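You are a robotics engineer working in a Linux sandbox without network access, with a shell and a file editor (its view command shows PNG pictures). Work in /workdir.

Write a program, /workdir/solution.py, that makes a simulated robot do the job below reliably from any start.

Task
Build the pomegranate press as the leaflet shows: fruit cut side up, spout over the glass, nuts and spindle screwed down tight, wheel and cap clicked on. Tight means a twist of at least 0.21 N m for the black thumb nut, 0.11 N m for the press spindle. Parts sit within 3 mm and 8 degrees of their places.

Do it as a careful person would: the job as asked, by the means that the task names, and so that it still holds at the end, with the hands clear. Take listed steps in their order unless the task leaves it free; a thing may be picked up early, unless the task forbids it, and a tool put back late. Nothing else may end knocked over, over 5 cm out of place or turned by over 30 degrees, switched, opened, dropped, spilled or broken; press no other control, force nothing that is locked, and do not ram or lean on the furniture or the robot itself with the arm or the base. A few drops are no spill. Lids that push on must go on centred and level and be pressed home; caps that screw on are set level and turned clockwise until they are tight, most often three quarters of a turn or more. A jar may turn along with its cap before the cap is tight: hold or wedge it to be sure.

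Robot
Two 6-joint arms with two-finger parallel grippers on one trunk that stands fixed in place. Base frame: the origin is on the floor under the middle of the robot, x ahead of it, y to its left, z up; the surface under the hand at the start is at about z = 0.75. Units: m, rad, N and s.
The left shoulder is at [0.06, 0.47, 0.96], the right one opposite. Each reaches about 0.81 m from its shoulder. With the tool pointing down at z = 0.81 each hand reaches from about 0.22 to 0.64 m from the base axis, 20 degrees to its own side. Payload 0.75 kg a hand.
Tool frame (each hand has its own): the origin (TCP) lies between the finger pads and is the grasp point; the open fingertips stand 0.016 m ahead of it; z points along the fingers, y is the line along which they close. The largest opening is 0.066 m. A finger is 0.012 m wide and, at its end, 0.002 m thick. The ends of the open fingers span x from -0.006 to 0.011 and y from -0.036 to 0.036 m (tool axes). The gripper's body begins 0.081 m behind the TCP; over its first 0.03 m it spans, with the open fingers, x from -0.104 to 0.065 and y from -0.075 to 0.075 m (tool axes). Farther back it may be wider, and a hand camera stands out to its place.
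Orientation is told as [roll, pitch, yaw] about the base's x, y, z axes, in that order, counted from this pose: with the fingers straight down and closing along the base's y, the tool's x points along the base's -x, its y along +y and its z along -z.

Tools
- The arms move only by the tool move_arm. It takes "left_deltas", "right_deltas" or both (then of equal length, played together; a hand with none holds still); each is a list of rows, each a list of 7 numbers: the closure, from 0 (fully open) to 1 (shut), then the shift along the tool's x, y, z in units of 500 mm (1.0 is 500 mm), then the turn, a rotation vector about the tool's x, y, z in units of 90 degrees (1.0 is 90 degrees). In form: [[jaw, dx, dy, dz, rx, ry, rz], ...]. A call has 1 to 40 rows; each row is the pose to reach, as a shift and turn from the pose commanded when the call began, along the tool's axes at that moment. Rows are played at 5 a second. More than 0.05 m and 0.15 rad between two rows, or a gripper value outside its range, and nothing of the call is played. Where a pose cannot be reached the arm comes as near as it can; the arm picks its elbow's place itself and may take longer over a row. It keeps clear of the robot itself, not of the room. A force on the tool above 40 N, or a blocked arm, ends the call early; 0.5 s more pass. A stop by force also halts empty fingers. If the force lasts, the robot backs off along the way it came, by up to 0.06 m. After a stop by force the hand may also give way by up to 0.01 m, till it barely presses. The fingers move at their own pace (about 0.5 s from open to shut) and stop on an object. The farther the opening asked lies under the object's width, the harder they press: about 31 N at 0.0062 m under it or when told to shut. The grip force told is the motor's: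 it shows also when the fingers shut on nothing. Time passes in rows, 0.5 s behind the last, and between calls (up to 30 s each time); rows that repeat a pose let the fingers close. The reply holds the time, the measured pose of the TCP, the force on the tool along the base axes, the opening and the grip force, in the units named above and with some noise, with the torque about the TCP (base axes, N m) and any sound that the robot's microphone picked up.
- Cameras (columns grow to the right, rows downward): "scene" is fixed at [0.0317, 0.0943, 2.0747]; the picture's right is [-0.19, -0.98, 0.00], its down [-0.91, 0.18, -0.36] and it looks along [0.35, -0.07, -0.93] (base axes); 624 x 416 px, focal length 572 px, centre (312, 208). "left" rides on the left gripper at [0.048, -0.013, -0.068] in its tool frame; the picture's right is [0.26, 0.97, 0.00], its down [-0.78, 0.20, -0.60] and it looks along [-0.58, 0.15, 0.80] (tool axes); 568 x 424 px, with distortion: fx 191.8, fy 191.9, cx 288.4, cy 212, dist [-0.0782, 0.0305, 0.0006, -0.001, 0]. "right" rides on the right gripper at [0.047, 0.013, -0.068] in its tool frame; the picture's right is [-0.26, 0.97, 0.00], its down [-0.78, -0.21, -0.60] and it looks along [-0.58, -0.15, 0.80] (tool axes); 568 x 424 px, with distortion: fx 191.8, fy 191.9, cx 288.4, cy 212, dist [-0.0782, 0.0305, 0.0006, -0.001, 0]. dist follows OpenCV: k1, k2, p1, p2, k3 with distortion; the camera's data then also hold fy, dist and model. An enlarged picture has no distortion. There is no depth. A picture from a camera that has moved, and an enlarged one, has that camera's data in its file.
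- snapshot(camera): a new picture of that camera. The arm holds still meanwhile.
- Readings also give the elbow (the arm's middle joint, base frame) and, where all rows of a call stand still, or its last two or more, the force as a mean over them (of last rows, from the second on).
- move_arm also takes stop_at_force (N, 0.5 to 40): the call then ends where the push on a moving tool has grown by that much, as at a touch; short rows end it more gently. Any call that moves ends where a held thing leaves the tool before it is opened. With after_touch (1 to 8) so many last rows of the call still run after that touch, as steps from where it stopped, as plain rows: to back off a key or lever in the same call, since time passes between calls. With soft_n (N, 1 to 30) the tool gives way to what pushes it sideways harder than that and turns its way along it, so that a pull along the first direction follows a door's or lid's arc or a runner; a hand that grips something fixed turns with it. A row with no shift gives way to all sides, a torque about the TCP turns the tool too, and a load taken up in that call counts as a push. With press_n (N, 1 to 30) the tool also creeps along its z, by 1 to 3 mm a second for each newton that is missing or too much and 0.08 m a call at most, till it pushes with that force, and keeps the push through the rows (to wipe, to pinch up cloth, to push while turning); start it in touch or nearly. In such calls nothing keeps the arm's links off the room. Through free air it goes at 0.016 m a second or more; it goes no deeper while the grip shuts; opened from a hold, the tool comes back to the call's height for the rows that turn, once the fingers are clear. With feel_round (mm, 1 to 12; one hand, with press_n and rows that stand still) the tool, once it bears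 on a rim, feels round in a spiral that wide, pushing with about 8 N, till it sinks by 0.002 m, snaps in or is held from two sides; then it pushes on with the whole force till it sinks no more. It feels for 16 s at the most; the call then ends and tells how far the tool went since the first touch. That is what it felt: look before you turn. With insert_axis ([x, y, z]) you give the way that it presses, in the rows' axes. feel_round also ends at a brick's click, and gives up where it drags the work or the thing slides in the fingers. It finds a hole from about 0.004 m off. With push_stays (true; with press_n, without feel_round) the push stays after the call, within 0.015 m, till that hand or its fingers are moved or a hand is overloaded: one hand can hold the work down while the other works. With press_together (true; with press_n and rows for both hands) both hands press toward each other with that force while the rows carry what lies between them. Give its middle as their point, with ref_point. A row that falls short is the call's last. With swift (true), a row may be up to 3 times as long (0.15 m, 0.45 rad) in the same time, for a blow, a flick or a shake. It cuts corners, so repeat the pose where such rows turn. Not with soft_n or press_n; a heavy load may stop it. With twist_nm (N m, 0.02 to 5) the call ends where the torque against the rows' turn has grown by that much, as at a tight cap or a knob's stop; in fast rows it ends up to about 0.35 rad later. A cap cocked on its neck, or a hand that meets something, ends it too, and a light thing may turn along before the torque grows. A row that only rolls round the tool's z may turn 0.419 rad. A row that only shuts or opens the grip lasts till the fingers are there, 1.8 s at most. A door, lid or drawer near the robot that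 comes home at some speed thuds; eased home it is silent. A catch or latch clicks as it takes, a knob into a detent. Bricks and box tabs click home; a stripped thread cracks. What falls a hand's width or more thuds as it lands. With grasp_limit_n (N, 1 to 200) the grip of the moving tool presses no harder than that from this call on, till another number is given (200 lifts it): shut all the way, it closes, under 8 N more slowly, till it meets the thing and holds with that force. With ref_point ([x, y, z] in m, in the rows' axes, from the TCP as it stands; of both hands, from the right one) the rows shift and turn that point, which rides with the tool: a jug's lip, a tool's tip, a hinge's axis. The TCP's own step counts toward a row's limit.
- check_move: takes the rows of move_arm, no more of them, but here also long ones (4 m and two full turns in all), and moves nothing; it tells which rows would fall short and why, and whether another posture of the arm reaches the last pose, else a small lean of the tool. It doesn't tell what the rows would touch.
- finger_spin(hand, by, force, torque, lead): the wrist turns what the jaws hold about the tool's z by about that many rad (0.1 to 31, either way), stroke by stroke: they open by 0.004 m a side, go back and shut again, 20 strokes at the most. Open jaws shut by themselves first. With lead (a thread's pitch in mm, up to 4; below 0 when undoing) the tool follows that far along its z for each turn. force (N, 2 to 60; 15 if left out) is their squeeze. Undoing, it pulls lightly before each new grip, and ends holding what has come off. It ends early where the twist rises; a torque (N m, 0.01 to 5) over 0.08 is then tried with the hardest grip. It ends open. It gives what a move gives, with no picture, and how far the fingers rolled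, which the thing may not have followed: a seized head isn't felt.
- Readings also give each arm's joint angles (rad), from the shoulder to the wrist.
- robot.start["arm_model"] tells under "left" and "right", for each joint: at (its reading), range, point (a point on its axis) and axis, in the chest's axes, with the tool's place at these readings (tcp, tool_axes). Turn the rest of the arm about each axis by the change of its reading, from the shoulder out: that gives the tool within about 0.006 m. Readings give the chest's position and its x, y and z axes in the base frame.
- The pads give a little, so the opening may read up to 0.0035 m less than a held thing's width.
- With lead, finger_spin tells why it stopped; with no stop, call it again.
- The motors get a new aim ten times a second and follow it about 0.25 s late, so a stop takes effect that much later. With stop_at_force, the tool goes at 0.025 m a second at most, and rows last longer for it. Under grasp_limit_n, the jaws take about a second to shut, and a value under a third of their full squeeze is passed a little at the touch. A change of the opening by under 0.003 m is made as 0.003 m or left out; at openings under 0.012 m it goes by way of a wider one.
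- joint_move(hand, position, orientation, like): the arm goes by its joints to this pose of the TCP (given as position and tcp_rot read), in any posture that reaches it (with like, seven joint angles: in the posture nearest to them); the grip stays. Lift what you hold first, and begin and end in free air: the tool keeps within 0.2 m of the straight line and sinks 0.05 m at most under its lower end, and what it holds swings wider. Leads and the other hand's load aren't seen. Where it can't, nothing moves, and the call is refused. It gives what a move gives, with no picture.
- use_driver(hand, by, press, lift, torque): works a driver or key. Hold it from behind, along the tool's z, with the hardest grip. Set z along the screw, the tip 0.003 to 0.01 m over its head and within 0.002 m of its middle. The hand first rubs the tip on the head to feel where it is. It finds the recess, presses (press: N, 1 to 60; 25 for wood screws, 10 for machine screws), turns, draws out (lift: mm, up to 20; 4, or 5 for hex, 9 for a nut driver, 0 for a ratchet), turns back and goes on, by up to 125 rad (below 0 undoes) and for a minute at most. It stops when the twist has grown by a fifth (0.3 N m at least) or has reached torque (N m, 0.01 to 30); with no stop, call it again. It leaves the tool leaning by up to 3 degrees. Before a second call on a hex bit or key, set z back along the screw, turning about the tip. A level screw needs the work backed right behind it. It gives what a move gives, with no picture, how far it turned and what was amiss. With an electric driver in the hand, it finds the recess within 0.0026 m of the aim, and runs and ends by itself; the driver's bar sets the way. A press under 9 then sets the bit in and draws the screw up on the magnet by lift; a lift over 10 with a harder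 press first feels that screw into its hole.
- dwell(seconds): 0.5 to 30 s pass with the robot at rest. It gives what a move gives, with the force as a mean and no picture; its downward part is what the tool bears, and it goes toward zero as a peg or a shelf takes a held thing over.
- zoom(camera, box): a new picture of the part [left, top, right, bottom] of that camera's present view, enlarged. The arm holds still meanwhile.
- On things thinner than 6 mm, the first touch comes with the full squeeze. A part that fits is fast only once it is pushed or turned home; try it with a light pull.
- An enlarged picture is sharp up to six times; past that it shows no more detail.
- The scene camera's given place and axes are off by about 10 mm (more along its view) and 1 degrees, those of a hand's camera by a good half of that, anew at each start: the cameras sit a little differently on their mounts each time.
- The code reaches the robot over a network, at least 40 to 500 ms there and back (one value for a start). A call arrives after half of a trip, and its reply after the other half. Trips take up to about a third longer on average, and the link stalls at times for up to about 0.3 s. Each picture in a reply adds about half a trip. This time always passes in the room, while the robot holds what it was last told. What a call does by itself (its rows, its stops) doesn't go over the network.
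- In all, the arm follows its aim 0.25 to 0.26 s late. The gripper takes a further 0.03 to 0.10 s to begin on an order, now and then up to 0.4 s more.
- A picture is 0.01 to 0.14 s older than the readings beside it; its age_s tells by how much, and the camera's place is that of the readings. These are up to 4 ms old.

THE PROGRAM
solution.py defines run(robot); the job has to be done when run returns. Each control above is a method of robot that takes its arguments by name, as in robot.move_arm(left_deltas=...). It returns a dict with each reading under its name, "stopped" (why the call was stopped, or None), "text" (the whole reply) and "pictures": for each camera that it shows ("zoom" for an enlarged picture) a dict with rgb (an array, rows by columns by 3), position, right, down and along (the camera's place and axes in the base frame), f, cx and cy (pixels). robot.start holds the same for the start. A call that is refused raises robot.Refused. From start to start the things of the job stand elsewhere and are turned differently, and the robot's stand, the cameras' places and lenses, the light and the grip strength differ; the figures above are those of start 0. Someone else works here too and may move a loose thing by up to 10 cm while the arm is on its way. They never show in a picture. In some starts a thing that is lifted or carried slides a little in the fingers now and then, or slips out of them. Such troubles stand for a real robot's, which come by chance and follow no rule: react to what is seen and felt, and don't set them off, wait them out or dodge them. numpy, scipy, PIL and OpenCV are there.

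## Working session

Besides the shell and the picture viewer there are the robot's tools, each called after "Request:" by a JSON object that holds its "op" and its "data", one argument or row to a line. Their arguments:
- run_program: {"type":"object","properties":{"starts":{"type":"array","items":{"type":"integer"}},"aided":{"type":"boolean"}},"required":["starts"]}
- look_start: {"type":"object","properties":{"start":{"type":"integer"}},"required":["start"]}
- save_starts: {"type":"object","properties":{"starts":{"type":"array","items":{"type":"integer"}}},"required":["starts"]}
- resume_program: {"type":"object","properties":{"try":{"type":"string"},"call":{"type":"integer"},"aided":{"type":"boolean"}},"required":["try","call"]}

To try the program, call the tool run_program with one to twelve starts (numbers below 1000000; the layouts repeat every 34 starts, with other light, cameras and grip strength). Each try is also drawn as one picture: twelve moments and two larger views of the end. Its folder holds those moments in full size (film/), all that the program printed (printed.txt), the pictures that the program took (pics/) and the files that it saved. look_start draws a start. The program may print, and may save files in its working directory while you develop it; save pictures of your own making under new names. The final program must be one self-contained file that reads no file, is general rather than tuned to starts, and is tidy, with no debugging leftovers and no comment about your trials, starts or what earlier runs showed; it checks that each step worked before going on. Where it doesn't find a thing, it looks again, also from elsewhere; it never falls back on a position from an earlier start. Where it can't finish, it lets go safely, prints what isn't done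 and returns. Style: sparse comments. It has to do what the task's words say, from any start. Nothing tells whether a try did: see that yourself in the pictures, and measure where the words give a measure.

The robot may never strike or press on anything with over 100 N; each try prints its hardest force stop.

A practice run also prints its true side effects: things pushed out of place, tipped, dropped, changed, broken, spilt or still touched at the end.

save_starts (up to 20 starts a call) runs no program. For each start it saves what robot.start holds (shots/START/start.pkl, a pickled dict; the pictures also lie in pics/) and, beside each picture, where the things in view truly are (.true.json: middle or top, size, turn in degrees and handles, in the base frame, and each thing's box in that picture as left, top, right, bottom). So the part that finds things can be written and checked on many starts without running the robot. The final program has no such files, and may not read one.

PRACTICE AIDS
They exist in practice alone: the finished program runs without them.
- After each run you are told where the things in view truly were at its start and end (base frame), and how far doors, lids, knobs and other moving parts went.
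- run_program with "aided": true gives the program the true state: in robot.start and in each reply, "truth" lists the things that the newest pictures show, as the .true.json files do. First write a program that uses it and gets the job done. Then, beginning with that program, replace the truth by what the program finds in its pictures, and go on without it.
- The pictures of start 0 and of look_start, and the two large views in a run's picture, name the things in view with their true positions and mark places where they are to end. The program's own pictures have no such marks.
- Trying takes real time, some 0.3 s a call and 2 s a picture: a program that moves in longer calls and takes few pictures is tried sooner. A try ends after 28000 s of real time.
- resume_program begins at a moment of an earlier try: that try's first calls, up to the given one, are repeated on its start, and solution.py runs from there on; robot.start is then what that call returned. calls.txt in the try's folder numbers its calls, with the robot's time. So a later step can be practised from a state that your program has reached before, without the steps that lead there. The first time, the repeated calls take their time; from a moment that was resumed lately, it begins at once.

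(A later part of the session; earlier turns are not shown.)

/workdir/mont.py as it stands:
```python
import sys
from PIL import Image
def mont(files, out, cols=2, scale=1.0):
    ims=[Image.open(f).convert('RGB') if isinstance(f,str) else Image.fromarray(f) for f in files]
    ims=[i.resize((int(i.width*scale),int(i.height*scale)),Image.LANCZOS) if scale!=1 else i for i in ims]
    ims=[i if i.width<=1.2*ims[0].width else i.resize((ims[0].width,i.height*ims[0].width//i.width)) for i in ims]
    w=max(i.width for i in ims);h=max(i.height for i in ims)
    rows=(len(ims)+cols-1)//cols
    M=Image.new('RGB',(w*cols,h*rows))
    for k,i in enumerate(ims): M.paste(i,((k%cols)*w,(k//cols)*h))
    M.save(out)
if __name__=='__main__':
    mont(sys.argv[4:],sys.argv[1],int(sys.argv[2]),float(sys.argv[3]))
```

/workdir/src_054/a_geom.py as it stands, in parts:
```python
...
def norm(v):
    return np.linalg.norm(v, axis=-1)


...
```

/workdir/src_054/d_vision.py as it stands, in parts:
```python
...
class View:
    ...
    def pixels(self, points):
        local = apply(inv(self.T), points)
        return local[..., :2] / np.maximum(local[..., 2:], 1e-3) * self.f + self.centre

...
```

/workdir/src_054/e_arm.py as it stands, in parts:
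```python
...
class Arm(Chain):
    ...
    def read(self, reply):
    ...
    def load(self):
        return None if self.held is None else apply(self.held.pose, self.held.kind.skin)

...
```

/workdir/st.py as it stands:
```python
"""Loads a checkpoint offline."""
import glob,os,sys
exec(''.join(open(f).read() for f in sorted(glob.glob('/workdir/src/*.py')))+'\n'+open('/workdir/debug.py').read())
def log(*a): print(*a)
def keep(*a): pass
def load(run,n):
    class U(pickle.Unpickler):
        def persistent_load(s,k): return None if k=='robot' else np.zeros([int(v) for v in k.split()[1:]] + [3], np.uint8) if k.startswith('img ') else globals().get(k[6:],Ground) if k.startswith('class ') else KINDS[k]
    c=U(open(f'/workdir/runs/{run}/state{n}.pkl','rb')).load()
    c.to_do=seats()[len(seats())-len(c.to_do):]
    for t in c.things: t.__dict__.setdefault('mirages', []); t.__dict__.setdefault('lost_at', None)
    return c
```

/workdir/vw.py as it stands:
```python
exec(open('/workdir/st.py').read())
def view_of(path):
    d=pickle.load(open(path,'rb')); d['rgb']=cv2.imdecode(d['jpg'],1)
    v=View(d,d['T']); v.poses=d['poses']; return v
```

Request:
{"op": "run_program", "data": {
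  "starts": [114,115,116,117,118,119,120,121,122,123]
}}

```text
start 114: the program ran to its end; ended at 2335 s after 1395 calls; force stops 0; side effects: none; picture: runs/054_start114/film.png
truly, at the start (base frame, m): red press base middle [0.523, 0.142, 0.846], turned -88.0 degrees; small juice glass middle [0.297, 0.441, 0.771], turned 28.0 degrees; small steel strainer middle [0.348, 0.209, 0.761], turned -71.0 degrees; steel juice pan middle [0.527, 0.338, 0.76], turned -63.0 degrees; white drain disc middle [0.382, 0.298, 0.754], turned -105.0 degrees; pomegranate half middle [0.43, 0.522, 0.763], turned 81.0 degrees; perforated press basket middle [0.526, 0.471, 0.775], turned 161.0 degrees; black press plate middle [0.4, 0.435, 0.765], turned 178.0 degrees; red crossbar middle [0.366, -0.074, 0.763], turned -91.0 degrees; press column middle [0.491, -0.005, 0.83], turned -91.0 degrees; brass washer middle [0.437, -0.019, 0.77], turned -91.0 degrees; press column middle [0.49, -0.06, 0.83], turned -91.0 degrees; brass washer middle [0.436, -0.079, 0.77], turned -91.0 degrees; black thumb nut middle [0.323, 0.09, 0.758], turned -10.0 degrees; black thumb nut middle [0.581, -0.133, 0.758], turned 125.0 degrees; press spindle middle [0.439, -0.125, 0.771], turned 43.0 degrees
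truly, at the end (base frame, m): red press base middle [0.307, 0.134, 0.846], turned -86.0 degrees; small juice glass middle [0.253, 0.132, 0.787], turned 16.0 degrees; small steel strainer middle [0.252, 0.131, 0.806], turned -67.0 degrees; steel juice pan middle [0.32, 0.135, 0.832], turned -87.0 degrees; white drain disc middle [0.337, 0.137, 0.83], turned -78.0 degrees; pomegranate half middle [0.337, 0.137, 0.848], turned 70.0 degrees; perforated press basket middle [0.336, 0.138, 0.851], turned 162.0 degrees; black press plate middle [0.335, 0.137, 0.877], turned 176.0 degrees; red crossbar middle [0.336, 0.136, 0.919], turned -86.0 degrees; press column middle [0.331, 0.208, 0.836], turned -123.0 degrees; brass washer middle [0.332, 0.208, 0.922], turned -103.0 degrees; press column middle [0.34, 0.064, 0.836], turned -86.0 degrees; brass washer middle [0.34, 0.065, 0.922], turned -108.0 degrees; black thumb nut middle [0.331, 0.208, 0.932], turned -51.0 degrees; black thumb nut middle [0.34, 0.064, 0.932], turned -172.0 degrees; press spindle middle [0.336, 0.136, 0.926], turned -170.0 degrees
Setback with the glass: the glass has left the fingers
Setback with the nut: the nut is not where it was

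start 115: the program ran to its end; ended at 2705 s after 1720 calls; force stops 0; side effects: none; picture: runs/054_start115/film.png
truly, at the start (base frame, m): red press base middle [0.452, 0.081, 0.846], turned -90.0 degrees; small juice glass middle [0.473, 0.275, 0.771], turned -135.0 degrees; small steel strainer middle [0.287, 0.13, 0.761], turned -162.0 degrees; steel juice pan middle [0.63, 0.401, 0.76], turned 76.0 degrees; white drain disc middle [0.322, 0.261, 0.754], turned 133.0 degrees; pomegranate half middle [0.336, 0.354, 0.763], turned 160.0 degrees; perforated press basket middle [0.405, 0.466, 0.775], turned -2.0 degrees; black press plate middle [0.479, 0.369, 0.765], turned -122.0 degrees; red crossbar middle [0.394, -0.135, 0.763], turned -95.0 degrees; press column middle [0.524, -0.066, 0.83], turned -92.0 degrees; brass washer middle [0.471, -0.079, 0.77], turned -92.0 degrees; press column middle [0.523, -0.121, 0.83], turned -92.0 degrees; brass washer middle [0.469, -0.139, 0.77], turned -92.0 degrees; black thumb nut middle [0.28, 0.063, 0.758], turned -102.0 degrees; black thumb nut middle [0.284, -0.043, 0.758], turned 58.0 degrees; press spindle middle [0.608, 0.013, 0.762], turned 64.0 degrees
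truly, at the end (base frame, m): red press base middle [0.31, 0.097, 0.846], turned -86.0 degrees; small juice glass middle [0.255, 0.094, 0.787], turned -115.0 degrees; small steel strainer middle [0.256, 0.093, 0.806], turned -150.0 degrees; steel juice pan middle [0.321, 0.099, 0.832], turned -85.0 degrees; white drain disc middle [0.339, 0.1, 0.83], turned 135.0 degrees; pomegranate half middle [0.338, 0.1, 0.848], turned 154.0 degrees; perforated press basket middle [0.338, 0.101, 0.851], turned 4.0 degrees; black press plate middle [0.339, 0.1, 0.877], turned -117.0 degrees; red crossbar middle [0.339, 0.1, 0.919], turned -86.0 degrees; press column middle [0.334, 0.171, 0.836], turned -155.0 degrees; brass washer middle [0.334, 0.171, 0.922], turned -121.0 degrees; press column middle [0.344, 0.027, 0.836], turned -78.0 degrees; brass washer middle [0.344, 0.028, 0.922], turned -109.0 degrees; black thumb nut middle [0.344, 0.028, 0.932], turned -109.0 degrees; black thumb nut middle [0.333, 0.171, 0.932], turned 49.0 degrees; press spindle middle [0.339, 0.1, 0.926], turned 87.0 degrees
Setback with the glass: the strainer is not where it was
Setback with the basket: the basket does not sit right
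Setback with the spindle: the fingers did not close on the spindle

start 116: the program ran to its end; ended at 2033 s after 1255 calls; force stops 0; side effects: none; picture: runs/054_start116/film.png
truly, at the start (base frame, m): red press base middle [0.536, -0.003, 0.846], turned -95.0 degrees; small juice glass middle [0.381, 0.086, 0.771], turned -56.0 degrees; small steel strainer middle [0.342, -0.023, 0.761], turned 73.0 degrees; steel juice pan middle [0.543, 0.205, 0.76], turned -82.0 degrees; white drain disc middle [0.313, 0.176, 0.754], turned 91.0 degrees; pomegranate half middle [0.328, 0.357, 0.763], turned -114.0 degrees; perforated press basket middle [0.601, 0.342, 0.775], turned -169.0 degrees; black press plate middle [0.502, 0.357, 0.765], turned 13.0 degrees; red crossbar middle [0.418, -0.233, 0.763], turned -90.0 degrees; press column middle [0.536, -0.181, 0.83], turned -92.0 degrees; brass washer middle [0.483, -0.194, 0.77], turned -92.0 degrees; press column middle [0.534, -0.236, 0.83], turned -92.0 degrees; brass washer middle [0.481, -0.254, 0.77], turned -92.0 degrees; black thumb nut middle [0.358, -0.193, 0.758], turned 116.0 degrees; black thumb nut middle [0.299, -0.203, 0.758], turned 178.0 degrees; press spindle middle [0.65, -0.168, 0.762], turned 142.0 degrees
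truly, at the end (base frame, m): red press base middle [0.35, 0.046, 0.846], turned -89.0 degrees; small juice glass middle [0.296, 0.046, 0.787], turned -46.0 degrees; small steel strainer middle [0.296, 0.046, 0.806], turned 74.0 degrees; steel juice pan middle [0.362, 0.045, 0.832], turned -89.0 degrees; white drain disc middle [0.379, 0.045, 0.83], turned 52.0 degrees; pomegranate half middle [0.38, 0.046, 0.848], turned -114.0 degrees; perforated press basket middle [0.379, 0.046, 0.851], turned -171.0 degrees; black press plate middle [0.378, 0.047, 0.877], turned 13.0 degrees; red crossbar middle [0.378, 0.047, 0.919], turned 91.0 degrees; press column middle [0.379, -0.025, 0.836], turned -53.0 degrees; brass washer middle [0.38, -0.025, 0.922], turned -89.0 degrees; press column middle [0.378, 0.119, 0.836], turned -135.0 degrees; brass washer middle [0.378, 0.119, 0.922], turned -110.0 degrees; black thumb nut middle [0.377, 0.119, 0.932], turned 1.0 degrees; black thumb nut middle [0.38, -0.025, 0.932], turned -132.0 degrees; black hand wheel middle [0.378, 0.047, 0.959], turned -141.0 degrees
Setback with the plate: the plate is not where it was

start 117: the program ran to its end; ended at 2722 s after 1807 calls; force stops 0; side effects: none; picture: runs/054_start117/film.png
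truly, at the start (base frame, m): red press base middle [0.502, 0.2, 0.846], turned -90.0 degrees; small juice glass middle [0.66, 0.317, 0.771], turned -62.0 degrees; small steel strainer middle [0.649, 0.202, 0.761], turned -77.0 degrees; steel juice pan middle [0.509, 0.408, 0.76], turned 77.0 degrees; white drain disc middle [0.335, 0.138, 0.754], turned -59.0 degrees; pomegranate half middle [0.398, 0.54, 0.763], turned 126.0 degrees; perforated press basket middle [0.645, 0.404, 0.775], turned -165.0 degrees; black press plate middle [0.325, 0.401, 0.765], turned 2.0 degrees; red crossbar middle [0.41, -0.035, 0.763], turned -90.0 degrees; press column middle [0.525, 0.042, 0.83], turned -84.0 degrees; brass washer middle [0.474, 0.022, 0.77], turned -84.0 degrees; press column middle [0.531, -0.013, 0.83], turned -84.0 degrees; brass washer middle [0.48, -0.038, 0.77], turned -84.0 degrees; black thumb nut middle [0.298, 0.064, 0.758], turned -4.0 degrees; black thumb nut middle [0.642, 0.072, 0.758], turned 85.0 degrees; press spindle middle [0.573, -0.042, 0.762], turned 105.0 degrees
truly, at the end (base frame, m): red press base middle [0.344, 0.187, 0.846], turned -88.0 degrees; small juice glass middle [0.29, 0.186, 0.787], turned -61.0 degrees; small steel strainer middle [0.291, 0.186, 0.806], turned -44.0 degrees; steel juice pan middle [0.357, 0.186, 0.832], turned -83.0 degrees; white drain disc middle [0.373, 0.188, 0.83], turned -51.0 degrees; pomegranate half middle [0.373, 0.188, 0.848], turned 141.0 degrees; perforated press basket middle [0.374, 0.188, 0.851], turned 112.0 degrees; black press plate middle [0.372, 0.188, 0.877], turned -1.0 degrees; red crossbar middle [0.373, 0.187, 0.919], turned -89.0 degrees; press column middle [0.372,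 0.26, 0.836], turned -109.0 degrees; brass washer middle [0.372, 0.259, 0.922], turned -110.0 degrees; press column middle [0.375, 0.116, 0.836], turned -49.0 degrees; brass washer middle [0.375, 0.115, 0.922], turned -65.0 degrees; black thumb nut middle [0.371, 0.26, 0.932], turned 0.0 degrees; black thumb nut middle [0.375, 0.116, 0.932], turned 119.0 degrees; black hand wheel middle [0.373, 0.187, 0.959], turned 60.0 degrees
Setback with the basket: the basket does not sit right
Setback with the basket: the fruit has been pushed aside
Setback with the basket: the basket has left the fingers

start 118: the program ran to its end; ended at 2326 s after 1395 calls; force stops 0; side effects: none; picture: runs/054_start118/film.png
truly, at the start (base frame, m): red press base middle [0.476, 0.003, 0.846], turned -90.0 degrees; small juice glass middle [0.494, 0.382, 0.771], turned -78.0 degrees; small steel strainer middle [0.628, -0.03, 0.761], turned 84.0 degrees; steel juice pan middle [0.599, 0.176, 0.76], turned -106.0 degrees; white drain disc middle [0.348, 0.354, 0.754], turned 176.0 degrees; pomegranate half middle [0.36, 0.194, 0.763], turned -172.0 degrees; perforated press basket middle [0.621, 0.307, 0.775], turned -138.0 degrees; black press plate middle [0.324, 0.071, 0.765], turned 18.0 degrees; red crossbar middle [0.376, -0.201, 0.763], turned -82.0 degrees; press column middle [0.545, -0.16, 0.83], turned -90.0 degrees; brass washer middle [0.492, -0.175, 0.77], turned -90.0 degrees; press column middle [0.545, -0.215, 0.83], turned -90.0 degrees; brass washer middle [0.492, -0.235, 0.77], turned -90.0 degrees; black thumb nut middle [0.31, -0.097, 0.758], turned -178.0 degrees; black thumb nut middle [0.648, -0.283, 0.758], turned -92.0 degrees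; press spindle middle [0.507, -0.348, 0.764], turned -123.0 degrees
truly, at the end (base frame, m): red press base middle [0.35, 0.046, 0.846], turned -88.0 degrees; small juice glass middle [0.295, 0.045, 0.787], turned 122.0 degrees; small steel strainer middle [0.295, 0.044, 0.806], turned 16.0 degrees; steel juice pan middle [0.361, 0.046, 0.832], turned -88.0 degrees; white drain disc middle [0.378, 0.047, 0.83], turned 178.0 degrees; pomegranate half middle [0.379, 0.048, 0.848], turned -138.0 degrees; perforated press basket middle [0.379, 0.048, 0.851], turned -126.0 degrees; black press plate middle [0.379, 0.047, 0.877], turned 18.0 degrees; red crossbar middle [0.377, 0.048, 0.919], turned -88.0 degrees; press column middle [0.38, -0.025, 0.836], turned -50.0 degrees; press column middle [0.376, 0.119, 0.836], turned -133.0 degrees; brass washer middle [0.376, 0.12, 0.922], turned -126.0 degrees; black thumb nut middle [0.376, 0.119, 0.932], turned -145.0 degrees; black thumb nut middle [0.381, -0.025, 0.932], turned -102.0 degrees; press spindle middle [0.377, 0.048, 0.926], turned -169.0 degrees; black hand wheel middle [0.377, 0.048, 0.959], turned 36.0 degrees
Setback with the glass: the glass has left the fingers
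Setback with the strainer: the strainer is not where it was
Setback with the pan: the pan has left the fingers
Setback with the basket: the basket has left the fingers

start 119: the program ran to its end; ended at 2295 s after 1188 calls; force stops 0; side effects: none; picture: runs/054_start119/film.png
truly, at the start (base frame, m): red press base middle [0.528, -0.023, 0.846], turned 90.0 degrees; small juice glass middle [0.344, 0.19, 0.771], turned 27.0 degrees; small steel strainer middle [0.302, -0.056, 0.761], turned 179.0 degrees; steel juice pan middle [0.617, 0.201, 0.76], turned 90.0 degrees; white drain disc middle [0.455, 0.209, 0.754], turned 53.0 degrees; pomegranate half middle [0.351, 0.278, 0.763], turned 129.0 degrees; perforated press basket middle [0.692, 0.355, 0.775], turned 108.0 degrees; black press plate middle [0.462, 0.353, 0.765], turned 178.0 degrees; red crossbar middle [0.427, -0.241, 0.763], turned -90.0 degrees; press column middle [0.562, -0.175, 0.83], turned -79.0 degrees; brass washer middle [0.513, -0.2, 0.77], turned -79.0 degrees; press column middle [0.573, -0.229, 0.83], turned -79.0 degrees; brass washer middle [0.525, -0.259, 0.77], turned -79.0 degrees; black thumb nut middle [0.331, -0.36, 0.758], turned 28.0 degrees; black thumb nut middle [0.325, -0.164, 0.758], turned -109.0 degrees; press spindle middle [0.634, -0.252, 0.761], turned 6.0 degrees
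truly, at the end (base frame, m): red press base middle [0.359, 0.038, 0.846], turned 89.0 degrees; small juice glass middle [0.414, 0.038, 0.787], turned 11.0 degrees; small steel strainer middle [0.414, 0.039, 0.806], turned 59.0 degrees; steel juice pan middle [0.349, 0.039, 0.832], turned 90.0 degrees; white drain disc middle [0.332, 0.038, 0.83], turned 55.0 degrees; pomegranate half middle [0.331, 0.038, 0.848], turned 129.0 degrees; perforated press basket middle [0.332, 0.039, 0.851], turned 107.0 degrees; black press plate middle [0.331, 0.039, 0.877], turned 177.0 degrees; red crossbar middle [0.331, 0.038, 0.919], turned 90.0 degrees; press column middle [0.332, 0.111, 0.836], turned -117.0 degrees; press column middle [0.33, -0.033, 0.836], turned -71.0 degrees; brass washer middle [0.33, -0.033, 0.922], turned -67.0 degrees; black thumb nut middle [0.332, 0.111, 0.932], turned -20.0 degrees; black thumb nut middle [0.329, -0.033, 0.932], turned -119.0 degrees; black hand wheel middle [0.331, 0.038, 0.959], turned 16.0 degrees; red centre cap middle [0.331, 0.038, 0.97], turned -11.0 degrees
Setback with the crossbar: the fingers did not close on the crossbar
Setback with the spindle: the spindle has left the fingers
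Setback with the spindle: a pose is out of reach

start 120: the program ran to its end; ended at 992 s after 403 calls; force stops 0; side effects: fp strainer on the floor; picture: runs/054_start120/film.png
truly, at the start (base frame, m): red press base middle [0.502, 0.0, 0.846], turned -90.0 degrees; small juice glass middle [0.325, 0.093, 0.771], turned -108.0 degrees; small steel strainer middle [0.324, -0.015, 0.761], turned 43.0 degrees; steel juice pan middle [0.571, 0.173, 0.76], turned 80.0 degrees; white drain disc middle [0.332, 0.285, 0.754], turned -9.0 degrees; pomegranate half middle [0.581, 0.302, 0.763], turned -86.0 degrees; perforated press basket middle [0.71, 0.298, 0.775], turned 175.0 degrees; black press plate middle [0.638, -0.055, 0.765], turned -15.0 degrees; red crossbar middle [0.426, -0.211, 0.763], turned -89.0 degrees; press column middle [0.557, -0.161, 0.83], turned -92.0 degrees; brass washer middle [0.503, -0.174, 0.77], turned -92.0 degrees; press column middle [0.555, -0.216, 0.83], turned -92.0 degrees; brass washer middle [0.501, -0.234, 0.77], turned -92.0 degrees; black thumb nut middle [0.303, -0.112, 0.758], turned 86.0 degrees; black thumb nut middle [0.631, -0.151, 0.758], turned 147.0 degrees; press spindle middle [0.605, -0.268, 0.762], turned 54.0 degrees
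truly, at the end (base frame, m): red press base middle [0.348, 0.037, 0.846], turned -88.0 degrees; small juice glass middle [0.293, 0.035, 0.787], turned -121.0 degrees; small steel strainer middle [0.832, -0.083, 0.011], turned 128.0 degrees; steel juice pan middle [0.571, 0.173, 0.76], turned 80.0 degrees; white drain disc middle [0.332, 0.285, 0.754], turned -9.0 degrees; pomegranate half middle [0.581, 0.302, 0.763], turned -86.0 degrees; perforated press basket middle [0.71, 0.298, 0.775], turned 175.0 degrees; black press plate middle [0.638, -0.055, 0.765], turned -15.0 degrees; red crossbar middle [0.426, -0.211, 0.763], turned -89.0 degrees; press column middle [0.557, -0.161, 0.83], turned -92.0 degrees; brass washer middle [0.503, -0.174, 0.77], turned -92.0 degrees; press column middle [0.555, -0.216, 0.83], turned -92.0 degrees; brass washer middle [0.501, -0.234, 0.77], turned -92.0 degrees; black thumb nut middle [0.303, -0.112, 0.758], turned 86.0 degrees; black thumb nut middle [0.631, -0.151, 0.758], turned 147.0 degrees; press spindle middle [0.605, -0.268, 0.762], turned 54.0 degrees
Setback with the glass: the strainer is not where it was
Setback with the glass: the strainer has left the fingers
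Setback with the strainer: the strainer is not to be seen
Setback with the strainer: the strainer is not to be seen
Setback with the strainer: the strainer is not to be seen
Setback with the strainer: the strainer is not to be seen
Setback with the strainer: the strainer is not to be seen
Setback with the strainer: the strainer is not to be seen
Setback with the strainer: the strainer is not to be seen

start 121: the program ran to its end; ended at 2247 s after 1361 calls; force stops 0; side effects: none; picture: runs/054_start121/film.png
truly, at the start (base frame, m): red press base middle [0.5, -0.007, 0.846], turned -96.0 degrees; small juice glass middle [0.33, 0.056, 0.771], turned 84.0 degrees; small steel strainer middle [0.598, 0.178, 0.761], turned 16.0 degrees; steel juice pan middle [0.467, 0.175, 0.76], turned -88.0 degrees; white drain disc middle [0.33, 0.157, 0.754], turned -152.0 degrees; pomegranate half middle [0.332, 0.243, 0.763], turned 97.0 degrees; perforated press basket middle [0.632, 0.339, 0.775], turned 116.0 degrees; black press plate middle [0.48, 0.325, 0.765], turned -140.0 degrees; red crossbar middle [0.427, -0.22, 0.763], turned -88.0 degrees; press column middle [0.546, -0.164, 0.83], turned -76.0 degrees; brass washer middle [0.498, -0.192, 0.77], turned -76.0 degrees; press column middle [0.559, -0.218, 0.83], turned -76.0 degrees; brass washer middle [0.513, -0.25, 0.77], turned -76.0 degrees; black thumb nut middle [0.335, -0.006, 0.758], turned 104.0 degrees; black thumb nut middle [0.338, -0.064, 0.758], turned 97.0 degrees; press spindle middle [0.637, -0.001, 0.762], turned 80.0 degrees
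truly, at the end (base frame, m): red press base middle [0.349, 0.042, 0.846], turned -89.0 degrees; small juice glass middle [0.294, 0.041, 0.787], turned 131.0 degrees; small steel strainer middle [0.295, 0.04, 0.806], turned 16.0 degrees; steel juice pan middle [0.36, 0.042, 0.832], turned -90.0 degrees; white drain disc middle [0.377, 0.042, 0.83], turned -151.0 degrees; pomegranate half middle [0.377, 0.043, 0.848], turned 97.0 degrees; perforated press basket middle [0.378, 0.043, 0.851], turned 114.0 degrees; black press plate middle [0.377, 0.043, 0.877], turned -140.0 degrees; red crossbar middle [0.378, 0.043, 0.919], turned 91.0 degrees; press column middle [0.378, -0.03, 0.836], turned -36.0 degrees; brass washer middle [0.378, -0.029, 0.922], turned -64.0 degrees; press column middle [0.377, 0.115, 0.836], turned -112.0 degrees; brass washer middle [0.376, 0.115, 0.922], turned -89.0 degrees; black thumb nut middle [0.379, -0.03, 0.932], turned 106.0 degrees; black thumb nut middle [0.377, 0.114, 0.932], turned 87.0 degrees; press spindle middle [0.378, 0.043, 0.926], turned 126.0 degrees
Setback with the basket: the basket has left the fingers

start 122: the program ran to its end; ended at 2103 s after 1403 calls; force stops 0; side effects: none; picture: runs/054_start122/film.png
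truly, at the start (base frame, m): red press base middle [0.58, 0.104, 0.846], turned -4.0 degrees; small juice glass middle [0.308, 0.231, 0.771], turned 61.0 degrees; small steel strainer middle [0.338, -0.245, 0.761], turned 120.0 degrees; steel juice pan middle [0.621, 0.29, 0.76], turned -67.0 degrees; white drain disc middle [0.397, 0.232, 0.754], turned -134.0 degrees; pomegranate half middle [0.316, 0.369, 0.763], turned 108.0 degrees; perforated press basket middle [0.618, 0.424, 0.775], turned 29.0 degrees; black press plate middle [0.468, 0.441, 0.765], turned 116.0 degrees; red crossbar middle [0.411, -0.129, 0.763], turned -91.0 degrees; press column middle [0.581, -0.047, 0.83], turned -101.0 degrees; brass washer middle [0.526, -0.051, 0.77], turned -101.0 degrees; press column middle [0.57, -0.101, 0.83], turned -101.0 degrees; brass washer middle [0.515, -0.11, 0.77], turned -101.0 degrees; black thumb nut middle [0.298, 0.157, 0.758], turned 63.0 degrees; black thumb nut middle [0.318, -0.035, 0.758], turned 123.0 degrees; press spindle middle [0.321, -0.174, 0.762], turned 12.0 degrees
truly, at the end (base frame, m): red press base middle [0.348, 0.088, 0.846], turned 3.0 degrees; small juice glass middle [0.351, 0.033, 0.787], turned 49.0 degrees; small steel strainer middle [0.35, 0.033, 0.806], turned 107.0 degrees; steel juice pan middle [0.347, 0.099, 0.832], turned 3.0 degrees; white drain disc middle [0.346, 0.116, 0.83], turned -131.0 degrees; pomegranate half middle [0.347, 0.117, 0.848], turned 110.0 degrees; perforated press basket middle [0.346, 0.116, 0.851], turned 29.0 degrees; black press plate middle [0.347, 0.117, 0.877], turned 120.0 degrees; red crossbar middle [0.347, 0.117, 0.919], turned 3.0 degrees; press column middle [0.418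, 0.121, 0.836], turned -101.0 degrees; brass washer middle [0.275, 0.112, 0.922], turned -72.0 degrees; black thumb nut middle [0.274, 0.112, 0.932], turned 56.0 degrees; black thumb nut middle [0.418, 0.121, 0.932], turned 115.0 degrees; press spindle middle [0.347, 0.117, 0.926], turned -69.0 degrees; black hand wheel middle [0.347, 0.117, 0.959], turned 11.0 degrees; red centre cap middle [0.347, 0.117, 0.97], turned 154.0 degrees
Setback with the strainer: the strainer is not where it was

start 123: the program ran to its end; ended at 2532 s after 1602 calls; force stops 0; side effects: none; picture: runs/054_start123/film.png
truly, at the start (base frame, m): red press base middle [0.558, 0.041, 0.846], turned -97.0 degrees; small juice glass middle [0.365, 0.38, 0.771], turned -28.0 degrees; small steel strainer middle [0.328, 0.176, 0.761], turned 106.0 degrees; steel juice pan middle [0.594, 0.235, 0.76], turned 94.0 degrees; white drain disc middle [0.599, 0.35, 0.754], turned -167.0 degrees; pomegranate half middle [0.414, 0.204, 0.763], turned -106.0 degrees; perforated press basket middle [0.69, 0.379, 0.775], turned 168.0 degrees; black press plate middle [0.318, 0.281, 0.765], turned -125.0 degrees; red crossbar middle [0.421, -0.198, 0.763], turned -95.0 degrees; press column middle [0.568, -0.132, 0.83], turned -87.0 degrees; brass washer middle [0.516, -0.15, 0.77], turned -87.0 degrees; press column middle [0.571, -0.187, 0.83], turned -87.0 degrees; brass washer middle [0.519, -0.21, 0.77], turned -87.0 degrees; black thumb nut middle [0.331, -0.164, 0.758], turned 177.0 degrees; black thumb nut middle [0.414, 0.069, 0.758], turned 15.0 degrees; press spindle middle [0.579, -0.237, 0.771], turned 119.0 degrees
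truly, at the end (base frame, m): red press base middle [0.348, 0.033, 0.846], turned -92.0 degrees; small juice glass middle [0.293, 0.036, 0.787], turned -29.0 degrees; small steel strainer middle [0.294, 0.035, 0.806], turned 90.0 degrees; steel juice pan middle [0.36, 0.032, 0.832], turned -93.0 degrees; white drain disc middle [0.377, 0.032, 0.83], turned 143.0 degrees; pomegranate half middle [0.376, 0.032, 0.848], turned -116.0 degrees; perforated press basket middle [0.377, 0.031, 0.851], turned 137.0 degrees; black press plate middle [0.377, 0.032, 0.877], turned -127.0 degrees; red crossbar middle [0.378, 0.032, 0.919], turned -92.0 degrees; press column middle [0.375, -0.041, 0.836], turned -70.0 degrees; brass washer middle [0.38, 0.104, 0.922], turned -92.0 degrees; black thumb nut middle [0.374, -0.04, 0.932], turned 119.0 degrees; black thumb nut middle [0.38, 0.104, 0.932], turned 4.0 degrees; black hand wheel middle [0.378, 0.032, 0.959], turned 156.0 degrees; red centre cap middle [0.378, 0.032, 0.97], turned 72.0 degrees; folded teal t-shirt middle [0.497, 0.585, 0.781], turned -89.0 degrees
Setback with the basket: the basket does not sit right
Setback with the wheel: the wheel has not clicked on
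```

```bash
cd /workdir; ./S 054
```

```text
== 054_start114 FINISHED []  1392 cpu 252 next None felt 4 tries 19
   after 204 (glass): the glass has left the fingers
   after 942 (nut): the nut is not where it was
== 054_start115 FINISHED []  1717 cpu 317 next None felt 2 tries 18
   after 76 (glass): the strainer is not where it was
   after 547 (basket): the basket does not sit right
   after 1397 (spindle): the fingers did not close on the spindle
== 054_start116 FINISHED []  1252 cpu 239 next None felt 4 tries 18
   after 470 (plate): the plate is not where it was
== 054_start117 FINISHED []  1804 cpu 335 next None felt 2 tries 25
   after 520 (basket): the basket does not sit right
   after 639 (basket): the fruit has been pushed aside
   after 778 (basket): the basket has left the fingers
== 054_start118 FINISHED []  1392 cpu 247 next None felt 5 tries 21
   after 137 (glass): the glass has left the fingers
   after 274 (strainer): the strainer is not where it was
   after 365 (pan): the pan has left the fingers
   after 542 (basket): the basket has left the fingers
== 054_start119 FINISHED []  1185 cpu 246 next None felt 7 tries 19
   after 502 (crossbar): the fingers did not close on the crossbar
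   after 873 (spindle): the spindle has left the fingers
   after 919 (spindle): a pose is out of reach
== 054_start120 FINISHED ['strainer', 'pan', 'disc', 'fruit', 'basket', 'plate', 'column', 'column', 'crossbar', 'washer', 'washer', 'nut', 'nut', 'spindle', 'wheel', 'cap']  400 cpu 212 next strainer felt 0 tries 1
   after 79 (glass): the strainer is not where it was
   after 88 (glass): the strainer has left the fingers
   after 189 (strainer): the strainer is not to be seen
   after 219 (strainer): the strainer is not to be seen
   after 248 (strainer): the strainer is not to be seen
   after 277 (strainer): the strainer is not to be seen
   after 309 (strainer): the strainer is not to be seen
   after 338 (strainer): the strainer is not to be seen
   after 369 (strainer): the strainer is not to be seen
== 054_start121 FINISHED []  1358 cpu 269 next None felt 3 tries 17
   after 457 (basket): the basket has left the fingers
== 054_start122 FINISHED []  1400 cpu 267 next None felt 2 tries 17
   after 255 (strainer): the strainer is not where it was
== 054_start123 FINISHED []  1599 cpu 269 next None felt 7 tries 23
   after 393 (basket): the basket does not sit right
   after 1470 (wheel): the wheel has not clicked on
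```

```bash
cd /workdir; export OMP_NUM_THREADS=1; awk '/=== checkpoint 79/{f=1} f{print} /=== checkpoint 1[0-9][0-9]/{exit}' runs/054_start120/log.txt | cut -c1-200; ls runs/054_start120 runs/054_start114/film
```

```text
=== checkpoint 79 cpu 43 next glass
    left [ 206.4  510.1 1011.1] w 66.0 F [-0.1 -0.4 -3.7] 
    left [ 151.8  622.5 1080. ] w 66.0 F [-0.5 -3.7 -4.1] 
  [k 25]
  base 0.57 [ 0.1 -0.1  0.  -0.   0.   0. ]
  rack 0.52 [ 0.2 -0.7 -0.9 -0.   0.   0. ]
not found crossbar False
stand [370.  32.] way ['strainer'] shut []
pick strainer right az 270 tilt 0 1
    right [ 455.1 -434.3  991. ] w 66.0 F [-6.3 -0.2 -0.9] 
    right [324.4 -20.7 802.5] w 66.0 F [-3.6 -6.6  2.4] 
  wider 0.06 0.77 n 763 300 [-17.2  50.8  -1.4  -0.2  -0.5   0. ]
  [k 26]
  sight strainer score 0.06 n 763 surprise 0.3 [ 0.   0.1  0.6 -0.1 -0.1 -0. ]
TROUBLE the strainer is not where it was
=== checkpoint 88 cpu 56 next glass
    right [ 410.6 -515.  1019.7] w 66.0 F [ 7.4 -1.3  1.1] 
    right [ 150.3 -620.2 1076.9] w 66.0 F [ 3.  -3.6  2.4] 
  [k 27]
  base 0.57 [ 0.1 -0.2  0.  -0.   0.   0. ]
  rack 0.52 [ 0.2 -0.8 -0.9 -0.   0.   0. ]
found strainer 0.39 [302.7  35.8]
not found crossbar False
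stand [370.  32.] way ['strainer'] shut []
pick strainer left az 0 tilt 0 1
    left [433.1 228.9 902. ] w 66.0 F [-6.4  3.8 -0.5] 
    left [306.5  38.4 807.2] w 66.0 F [-4.   7.6  0.8] 
  [k 28]
  sight strainer score 0.65 n 789 surprise 3.5 [-0.7  2.1  2.1 -0.2  0.3 -0. ]
    left [306.5  38.4 807.2] w 66.0 F [-4.1  6.2  1.4] 
    left [303.4  36.8 794.1] w 66.0 F [ 1.1 -1.2  1.9] 
    left [303.4  37.5 793.2] w 66.0 F [ 3.8 -5.7 -3. ] 
    left [303.4  37.5 793.2] w 66.0 F [ 4.1 -7.2 -3.2] 
    left [303.4  37.5 793.2] w 66.0 F [ 3.9 -7.  -3.3] 
settle 2 [-1.4  0.4  0.9 -0.1 -0.1 -0.1]
    left [302.9  37.7 782.2] w 66.0 F [ 1.2 -0.8  2.3] 
    left [302.9  37.6 782. ] w 66.0 F [ 2.6 -2.5  1.5] 
    left [302.9  37.7 781.1] w 66.0 F [ 1.4 -2.   1.3] 
    left [302.2  37.1 780.2] w 66.0 F [ 4.2 -6.6 -2.3] 
    left [302.2  37.2 780.2] w 66.0 F [ 2.6 -4.5 -3.2] 
settle 3 [-0.3  0.7  0.4  0.1  0.3 -0.3]
    left [302.1  37.5 780.2] w 46.9 F [ 2.8 -4.9  0.3] 
    left [302.5  38.4 789.7] w 46.9 F [-0.1  0.8 -4.8] 
    left [422.7 144.3 826. ] w 0.0 F [-1.9  3.2 -0.9] stopped in row 10 (left hand): the held thing left the tool; the commanded pose is now the measured one
TROUBLE the strainer has left the fingers
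=== checkpoint 110 cpu 68 next glass
runs/054_start114/film:
00_0s.png
01_65s.png
02_123s.png
03_235s.png
04_381s.png
05_588s.png
06_803s.png
07_1044s.png
08_1284s.png
09_1589s.png
10_1957s.png
11_2335s.png

runs/054_start120:
calls.txt
film
film.png
k
log.txt
moves.txt
pics
printed.txt
solution.py
state110.pkl
state150.pkl
state189.pkl
state219.pkl
state248.pkl
state277.pkl
state309.pkl
state338.pkl
state369.pkl
state400.pkl
state57.pkl
state79.pkl
state88.pkl
```

```bash
cd /workdir && export OMP_NUM_THREADS=1; awk '/=== checkpoint 110/{f=1} f{print} /=== checkpoint 189/{exit}' runs/054_start120/log.txt | grep -v '^    [lr]' | cut -c1-160 | head -24; for s in 114 117 118 119 121; do echo "-- $s"; grep -B4 "left the tool" runs/054_start$s/log.txt | cut -c1-110; done; python mont.py v/a.png 2 0.55 runs/054_start120/k/027_over.jpg runs/054_start120/k/029_over.jpg
```

```text
=== checkpoint 110 cpu 68 next glass
  [k 29]
  base 0.56 [ 0.1 -0.2  0.  -0.   0.   0. ]
  rack 0.52 [ 0.3 -0.8 -1.  -0.   0.   0. ]
not found strainer False
not found crossbar False
stand [370.  32.] way [] shut []
drag [(np.float64(0.1), 32, np.float64(0.97)), (np.float64(0.13), 22, np.float64(0.97))]
  [k 30]
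  sight press score 0.51 n 478 surprise 0.1 [-0.5 -0.6 -0.2  0.  -0.1 -0.1]
settle 0 [ 0.4 -0.5 -0.4 -0.2 -0.1  0.2]
  [k 31]
  sight press score 0.48 n 407 surprise 1.4 [ 0.7  1.2  2.1 -0.2  0.1  0. ]
settle 0 [ 0.1 -0.5  0.   0.  -0.2 -0.2]
  hauled [ 4.6 -1.2 -1.8  0.1 -0.1  0.3] leads [-3.2  0.3 -3.9  1.9] apart 143.0
  hauled [ 1.8 -0.9 -1.5  0.1 -0.1  1.1] leads [-3.4 -0.2 -6.3  4.3] apart 144.6
  hauled [ 2.6 -1.9 -1.2  0.1 -0.1  1.4] leads [-4.  -0.3 -9.7  7.7] apart 145.6
  hauled [ 3.4 -1.4 -0.9  0.1 -0.   1.5] leads [ -5.1  -1.5 -14.   11.3] apart 146.9
  hauled [ 2.7 -1.3 -0.6  0.  -0.   1.3] leads [ -5.9  -3.3 -17.7  15.3] apart 148.4
  hauled [ 5.8 -0.2 -0.3  0.  -0.   1. ] leads [ -9.5  -6.1 -20.   18.6] apart 148.7
  hauled [ 8.   1.2  0.  -0.  -0.   1.1] leads [-14.8 -10.2 -20.   20. ] apart 148.8
  hauled [ 8.   1.1  0.  -0.  -0.   1.1] leads [-20.  -14.2 -20.   20. ] apart 148.8
  [k 32]
  sight press score 0.48 n 439 surprise 1.4 [-5.3  7.6  0.6  0.   0.   0.9]
-- 114
settle 2 [-0.  -0.  -0.6  0.  -0.1  0.1]
    left [299.5 439.4 792.8] w 40.0 F [-1.7  0.5  2.8] 
    left [298.3 439.5 805.3] w 40.0 F [-0.4 -0.3 -5.2] 
  vantage 0.89 [-0.  0. 15.]
    left [298.6 439.2 864.1] w 7.5 F [-0.8  0.8 -1.1] stopped in row 4 (left hand): the held thing left the to
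-- 117
settle 1 [ 0.2 -0.3  0.1  0.1  0.  -0.3]
    left [506.  340.3 803.2] w 3.4 F [-5.9  1.7  1.8] 
    left [504.8 340.6 814.5] w 2.2 F [-0.9  0.4 -0.8] 
  vantage 0.61 [-22.  22.  15.]
    left [504.4 340.2 869.7] w 0.0 F [-0.5 -0.6  0.2] stopped in row 3 (left hand): the held thing left the to
-- 118
settle 3 [ 0.2 -0.1 -0.6 -0.1 -0.   0.1]
    left [505.3 380.9 793.6] w 39.4 F [-3.4  1.2  0.9] 
    left [503.7 381.6 804.9] w 39.4 F [ 2.3 -0.4 -4.5] 
  vantage 0.90 [-0.  0. 15.]
    left [501.9 380.9 991. ] w 11.8 F [-1.8  0.  -0.7] heard: thud | stopped in row 8 (left hand): the held th
--
    left [596.  133.  780.6] w 2.8 F [ 1.1 -1.3 -6.6] 
    left [598.3 132.4 785.2] w 2.8 F [ 1.9 -0.7 -5.1] 
settle 1 [ 0.3 -1.   1.  -0.5 -0.3 -0.2]
  vantage 0.21 [-44.  22.  40.]
    left [597.3 132.  934.4] w 0.0 F [-5.2  4.  -0.5] stopped in row 7 (left hand): the held thing left the to
--
    left [595.9 305.6 813.7] w 2.8 F [ 1.2 -0.9 -5.7] 
    left [597.8 305.  817.7] w 5.5 F [-2.2  0.4 -2.1] 
settle 1 [-0.5  0.2 -0.9  0.1  0.  -0.2]
  vantage 0.61 [22. 22. 15.]
    left [598.2 305.9 818.9] w 0.0 F [-0.3  0.7  0.3] stopped in row 1 (left hand): the held thing left the to
-- 119
    right [493.5 -46.6 782.7] w 24.9 F [ 0.5  0.6 -5. ] 
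    right [493.2 -46.5 783.6] w 24.9 F [13.1  9.5 -4.6] 
settle 2 [ 0.4  0.4  2.2  0.2 -0.2  0.3]
  vantage 0.78 [22.  0. 15.]
    right [467.9 -64.2 933.1] w 0.0 F [-3.  -1.3 -1.7] stopped in row 7 (right hand): the held thing left the 
-- 121
    left [606.4 335.  806.8] w 18.2 F [-11.5   3.3   0.9] 
    left [606.6 334.3 806.8] w 18.2 F [10.2 -2.5 -2.2] 
settle 3 [-0.8  0.1 -1.3 -0.1  0.   0. ]
    left [606.2 334.3 806.7] w 3.2 F [ 8.8 -2.4  0.2] 
    left [605.6 333.2 817.5] w 0.0 F [-1.   0.5 -0.3] stopped in row 4 (left hand): the held thing left the to
```

View /workdir/v/a.png

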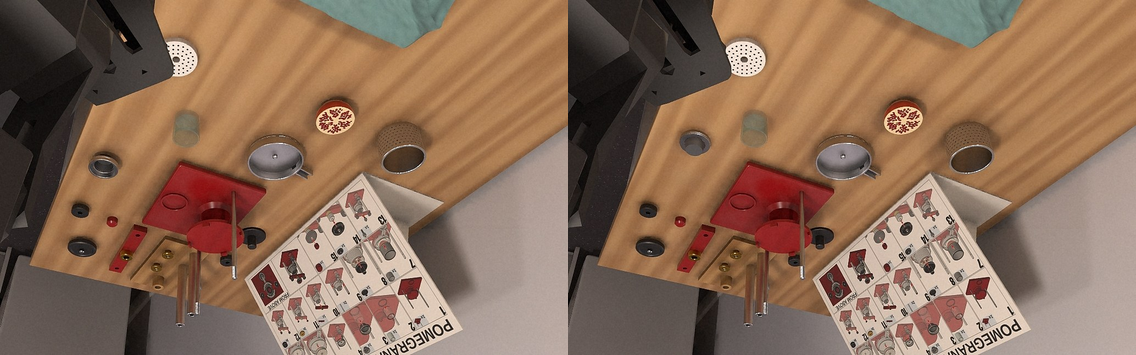

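```bash
cd /workdir && export OMP_NUM_THREADS=1; cat > t2.py <<'E'
exec(open('vw.py').read())
row=[]
for k,p in ((27,(0.303,0.036,0.76)),(29,(0.30,0.09,0.76)),(33,(0.28,0.07,0.76))):
    v=view_of(glob.glob(f'runs/054_start120/k/{k:03d}_*.pkl')[0]); u=v.pixels(np.array([p]))[0]; r=v.f*0.12/norm(v.eye-p)
    M=np.array([[230/r,0,230-u[0]*230/r],[0,230/r,230-u[1]*230/r]])
    row.append(cv2.warpAffine(v.rgb,M,(460,460),flags=cv2.INTER_CUBIC))
cv2.imwrite('v/a.png',np.hstack(row)[...,::-1]); print(v.eye)
c=load('054_start120',150); np.set_printoptions(precision=3); print(c.clutter[3:,:8])
E
python t2.py
```

```text
[0.2 0.7 1.4]
[[ 0.861 -0.027  0.15   0.241  0.     0.     0.     0.85 ]
 [ 0.881 -0.027  0.15   0.241  0.     0.     0.     0.95 ]
 [ 0.901 -0.027  0.15   0.241  0.     0.     0.     1.05 ]
 [ 0.274  0.24   0.016  0.072  0.     0.     0.     0.8  ]
 [ 0.306  0.246  0.016  0.051  0.     0.     0.     0.8  ]
 [ 0.32   0.091  0.02   0.029  0.     0.     0.     0.8  ]
 [ 0.345  0.091  0.005  0.022  0.     0.     0.     0.8  ]
 [ 0.424 -0.223  0.015  0.101  0.     0.     0.     0.8  ]
 [ 0.444 -0.226  0.004  0.097  0.     0.     0.     0.8  ]
 [ 0.52   0.456  0.02   0.025  0.     0.     0.     0.8  ]
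 [ 0.565  0.469  0.025  0.036  0.     0.     0.     0.8  ]
 [ 0.604  0.472  0.014  0.037  0.     0.     0.     0.8  ]]
```

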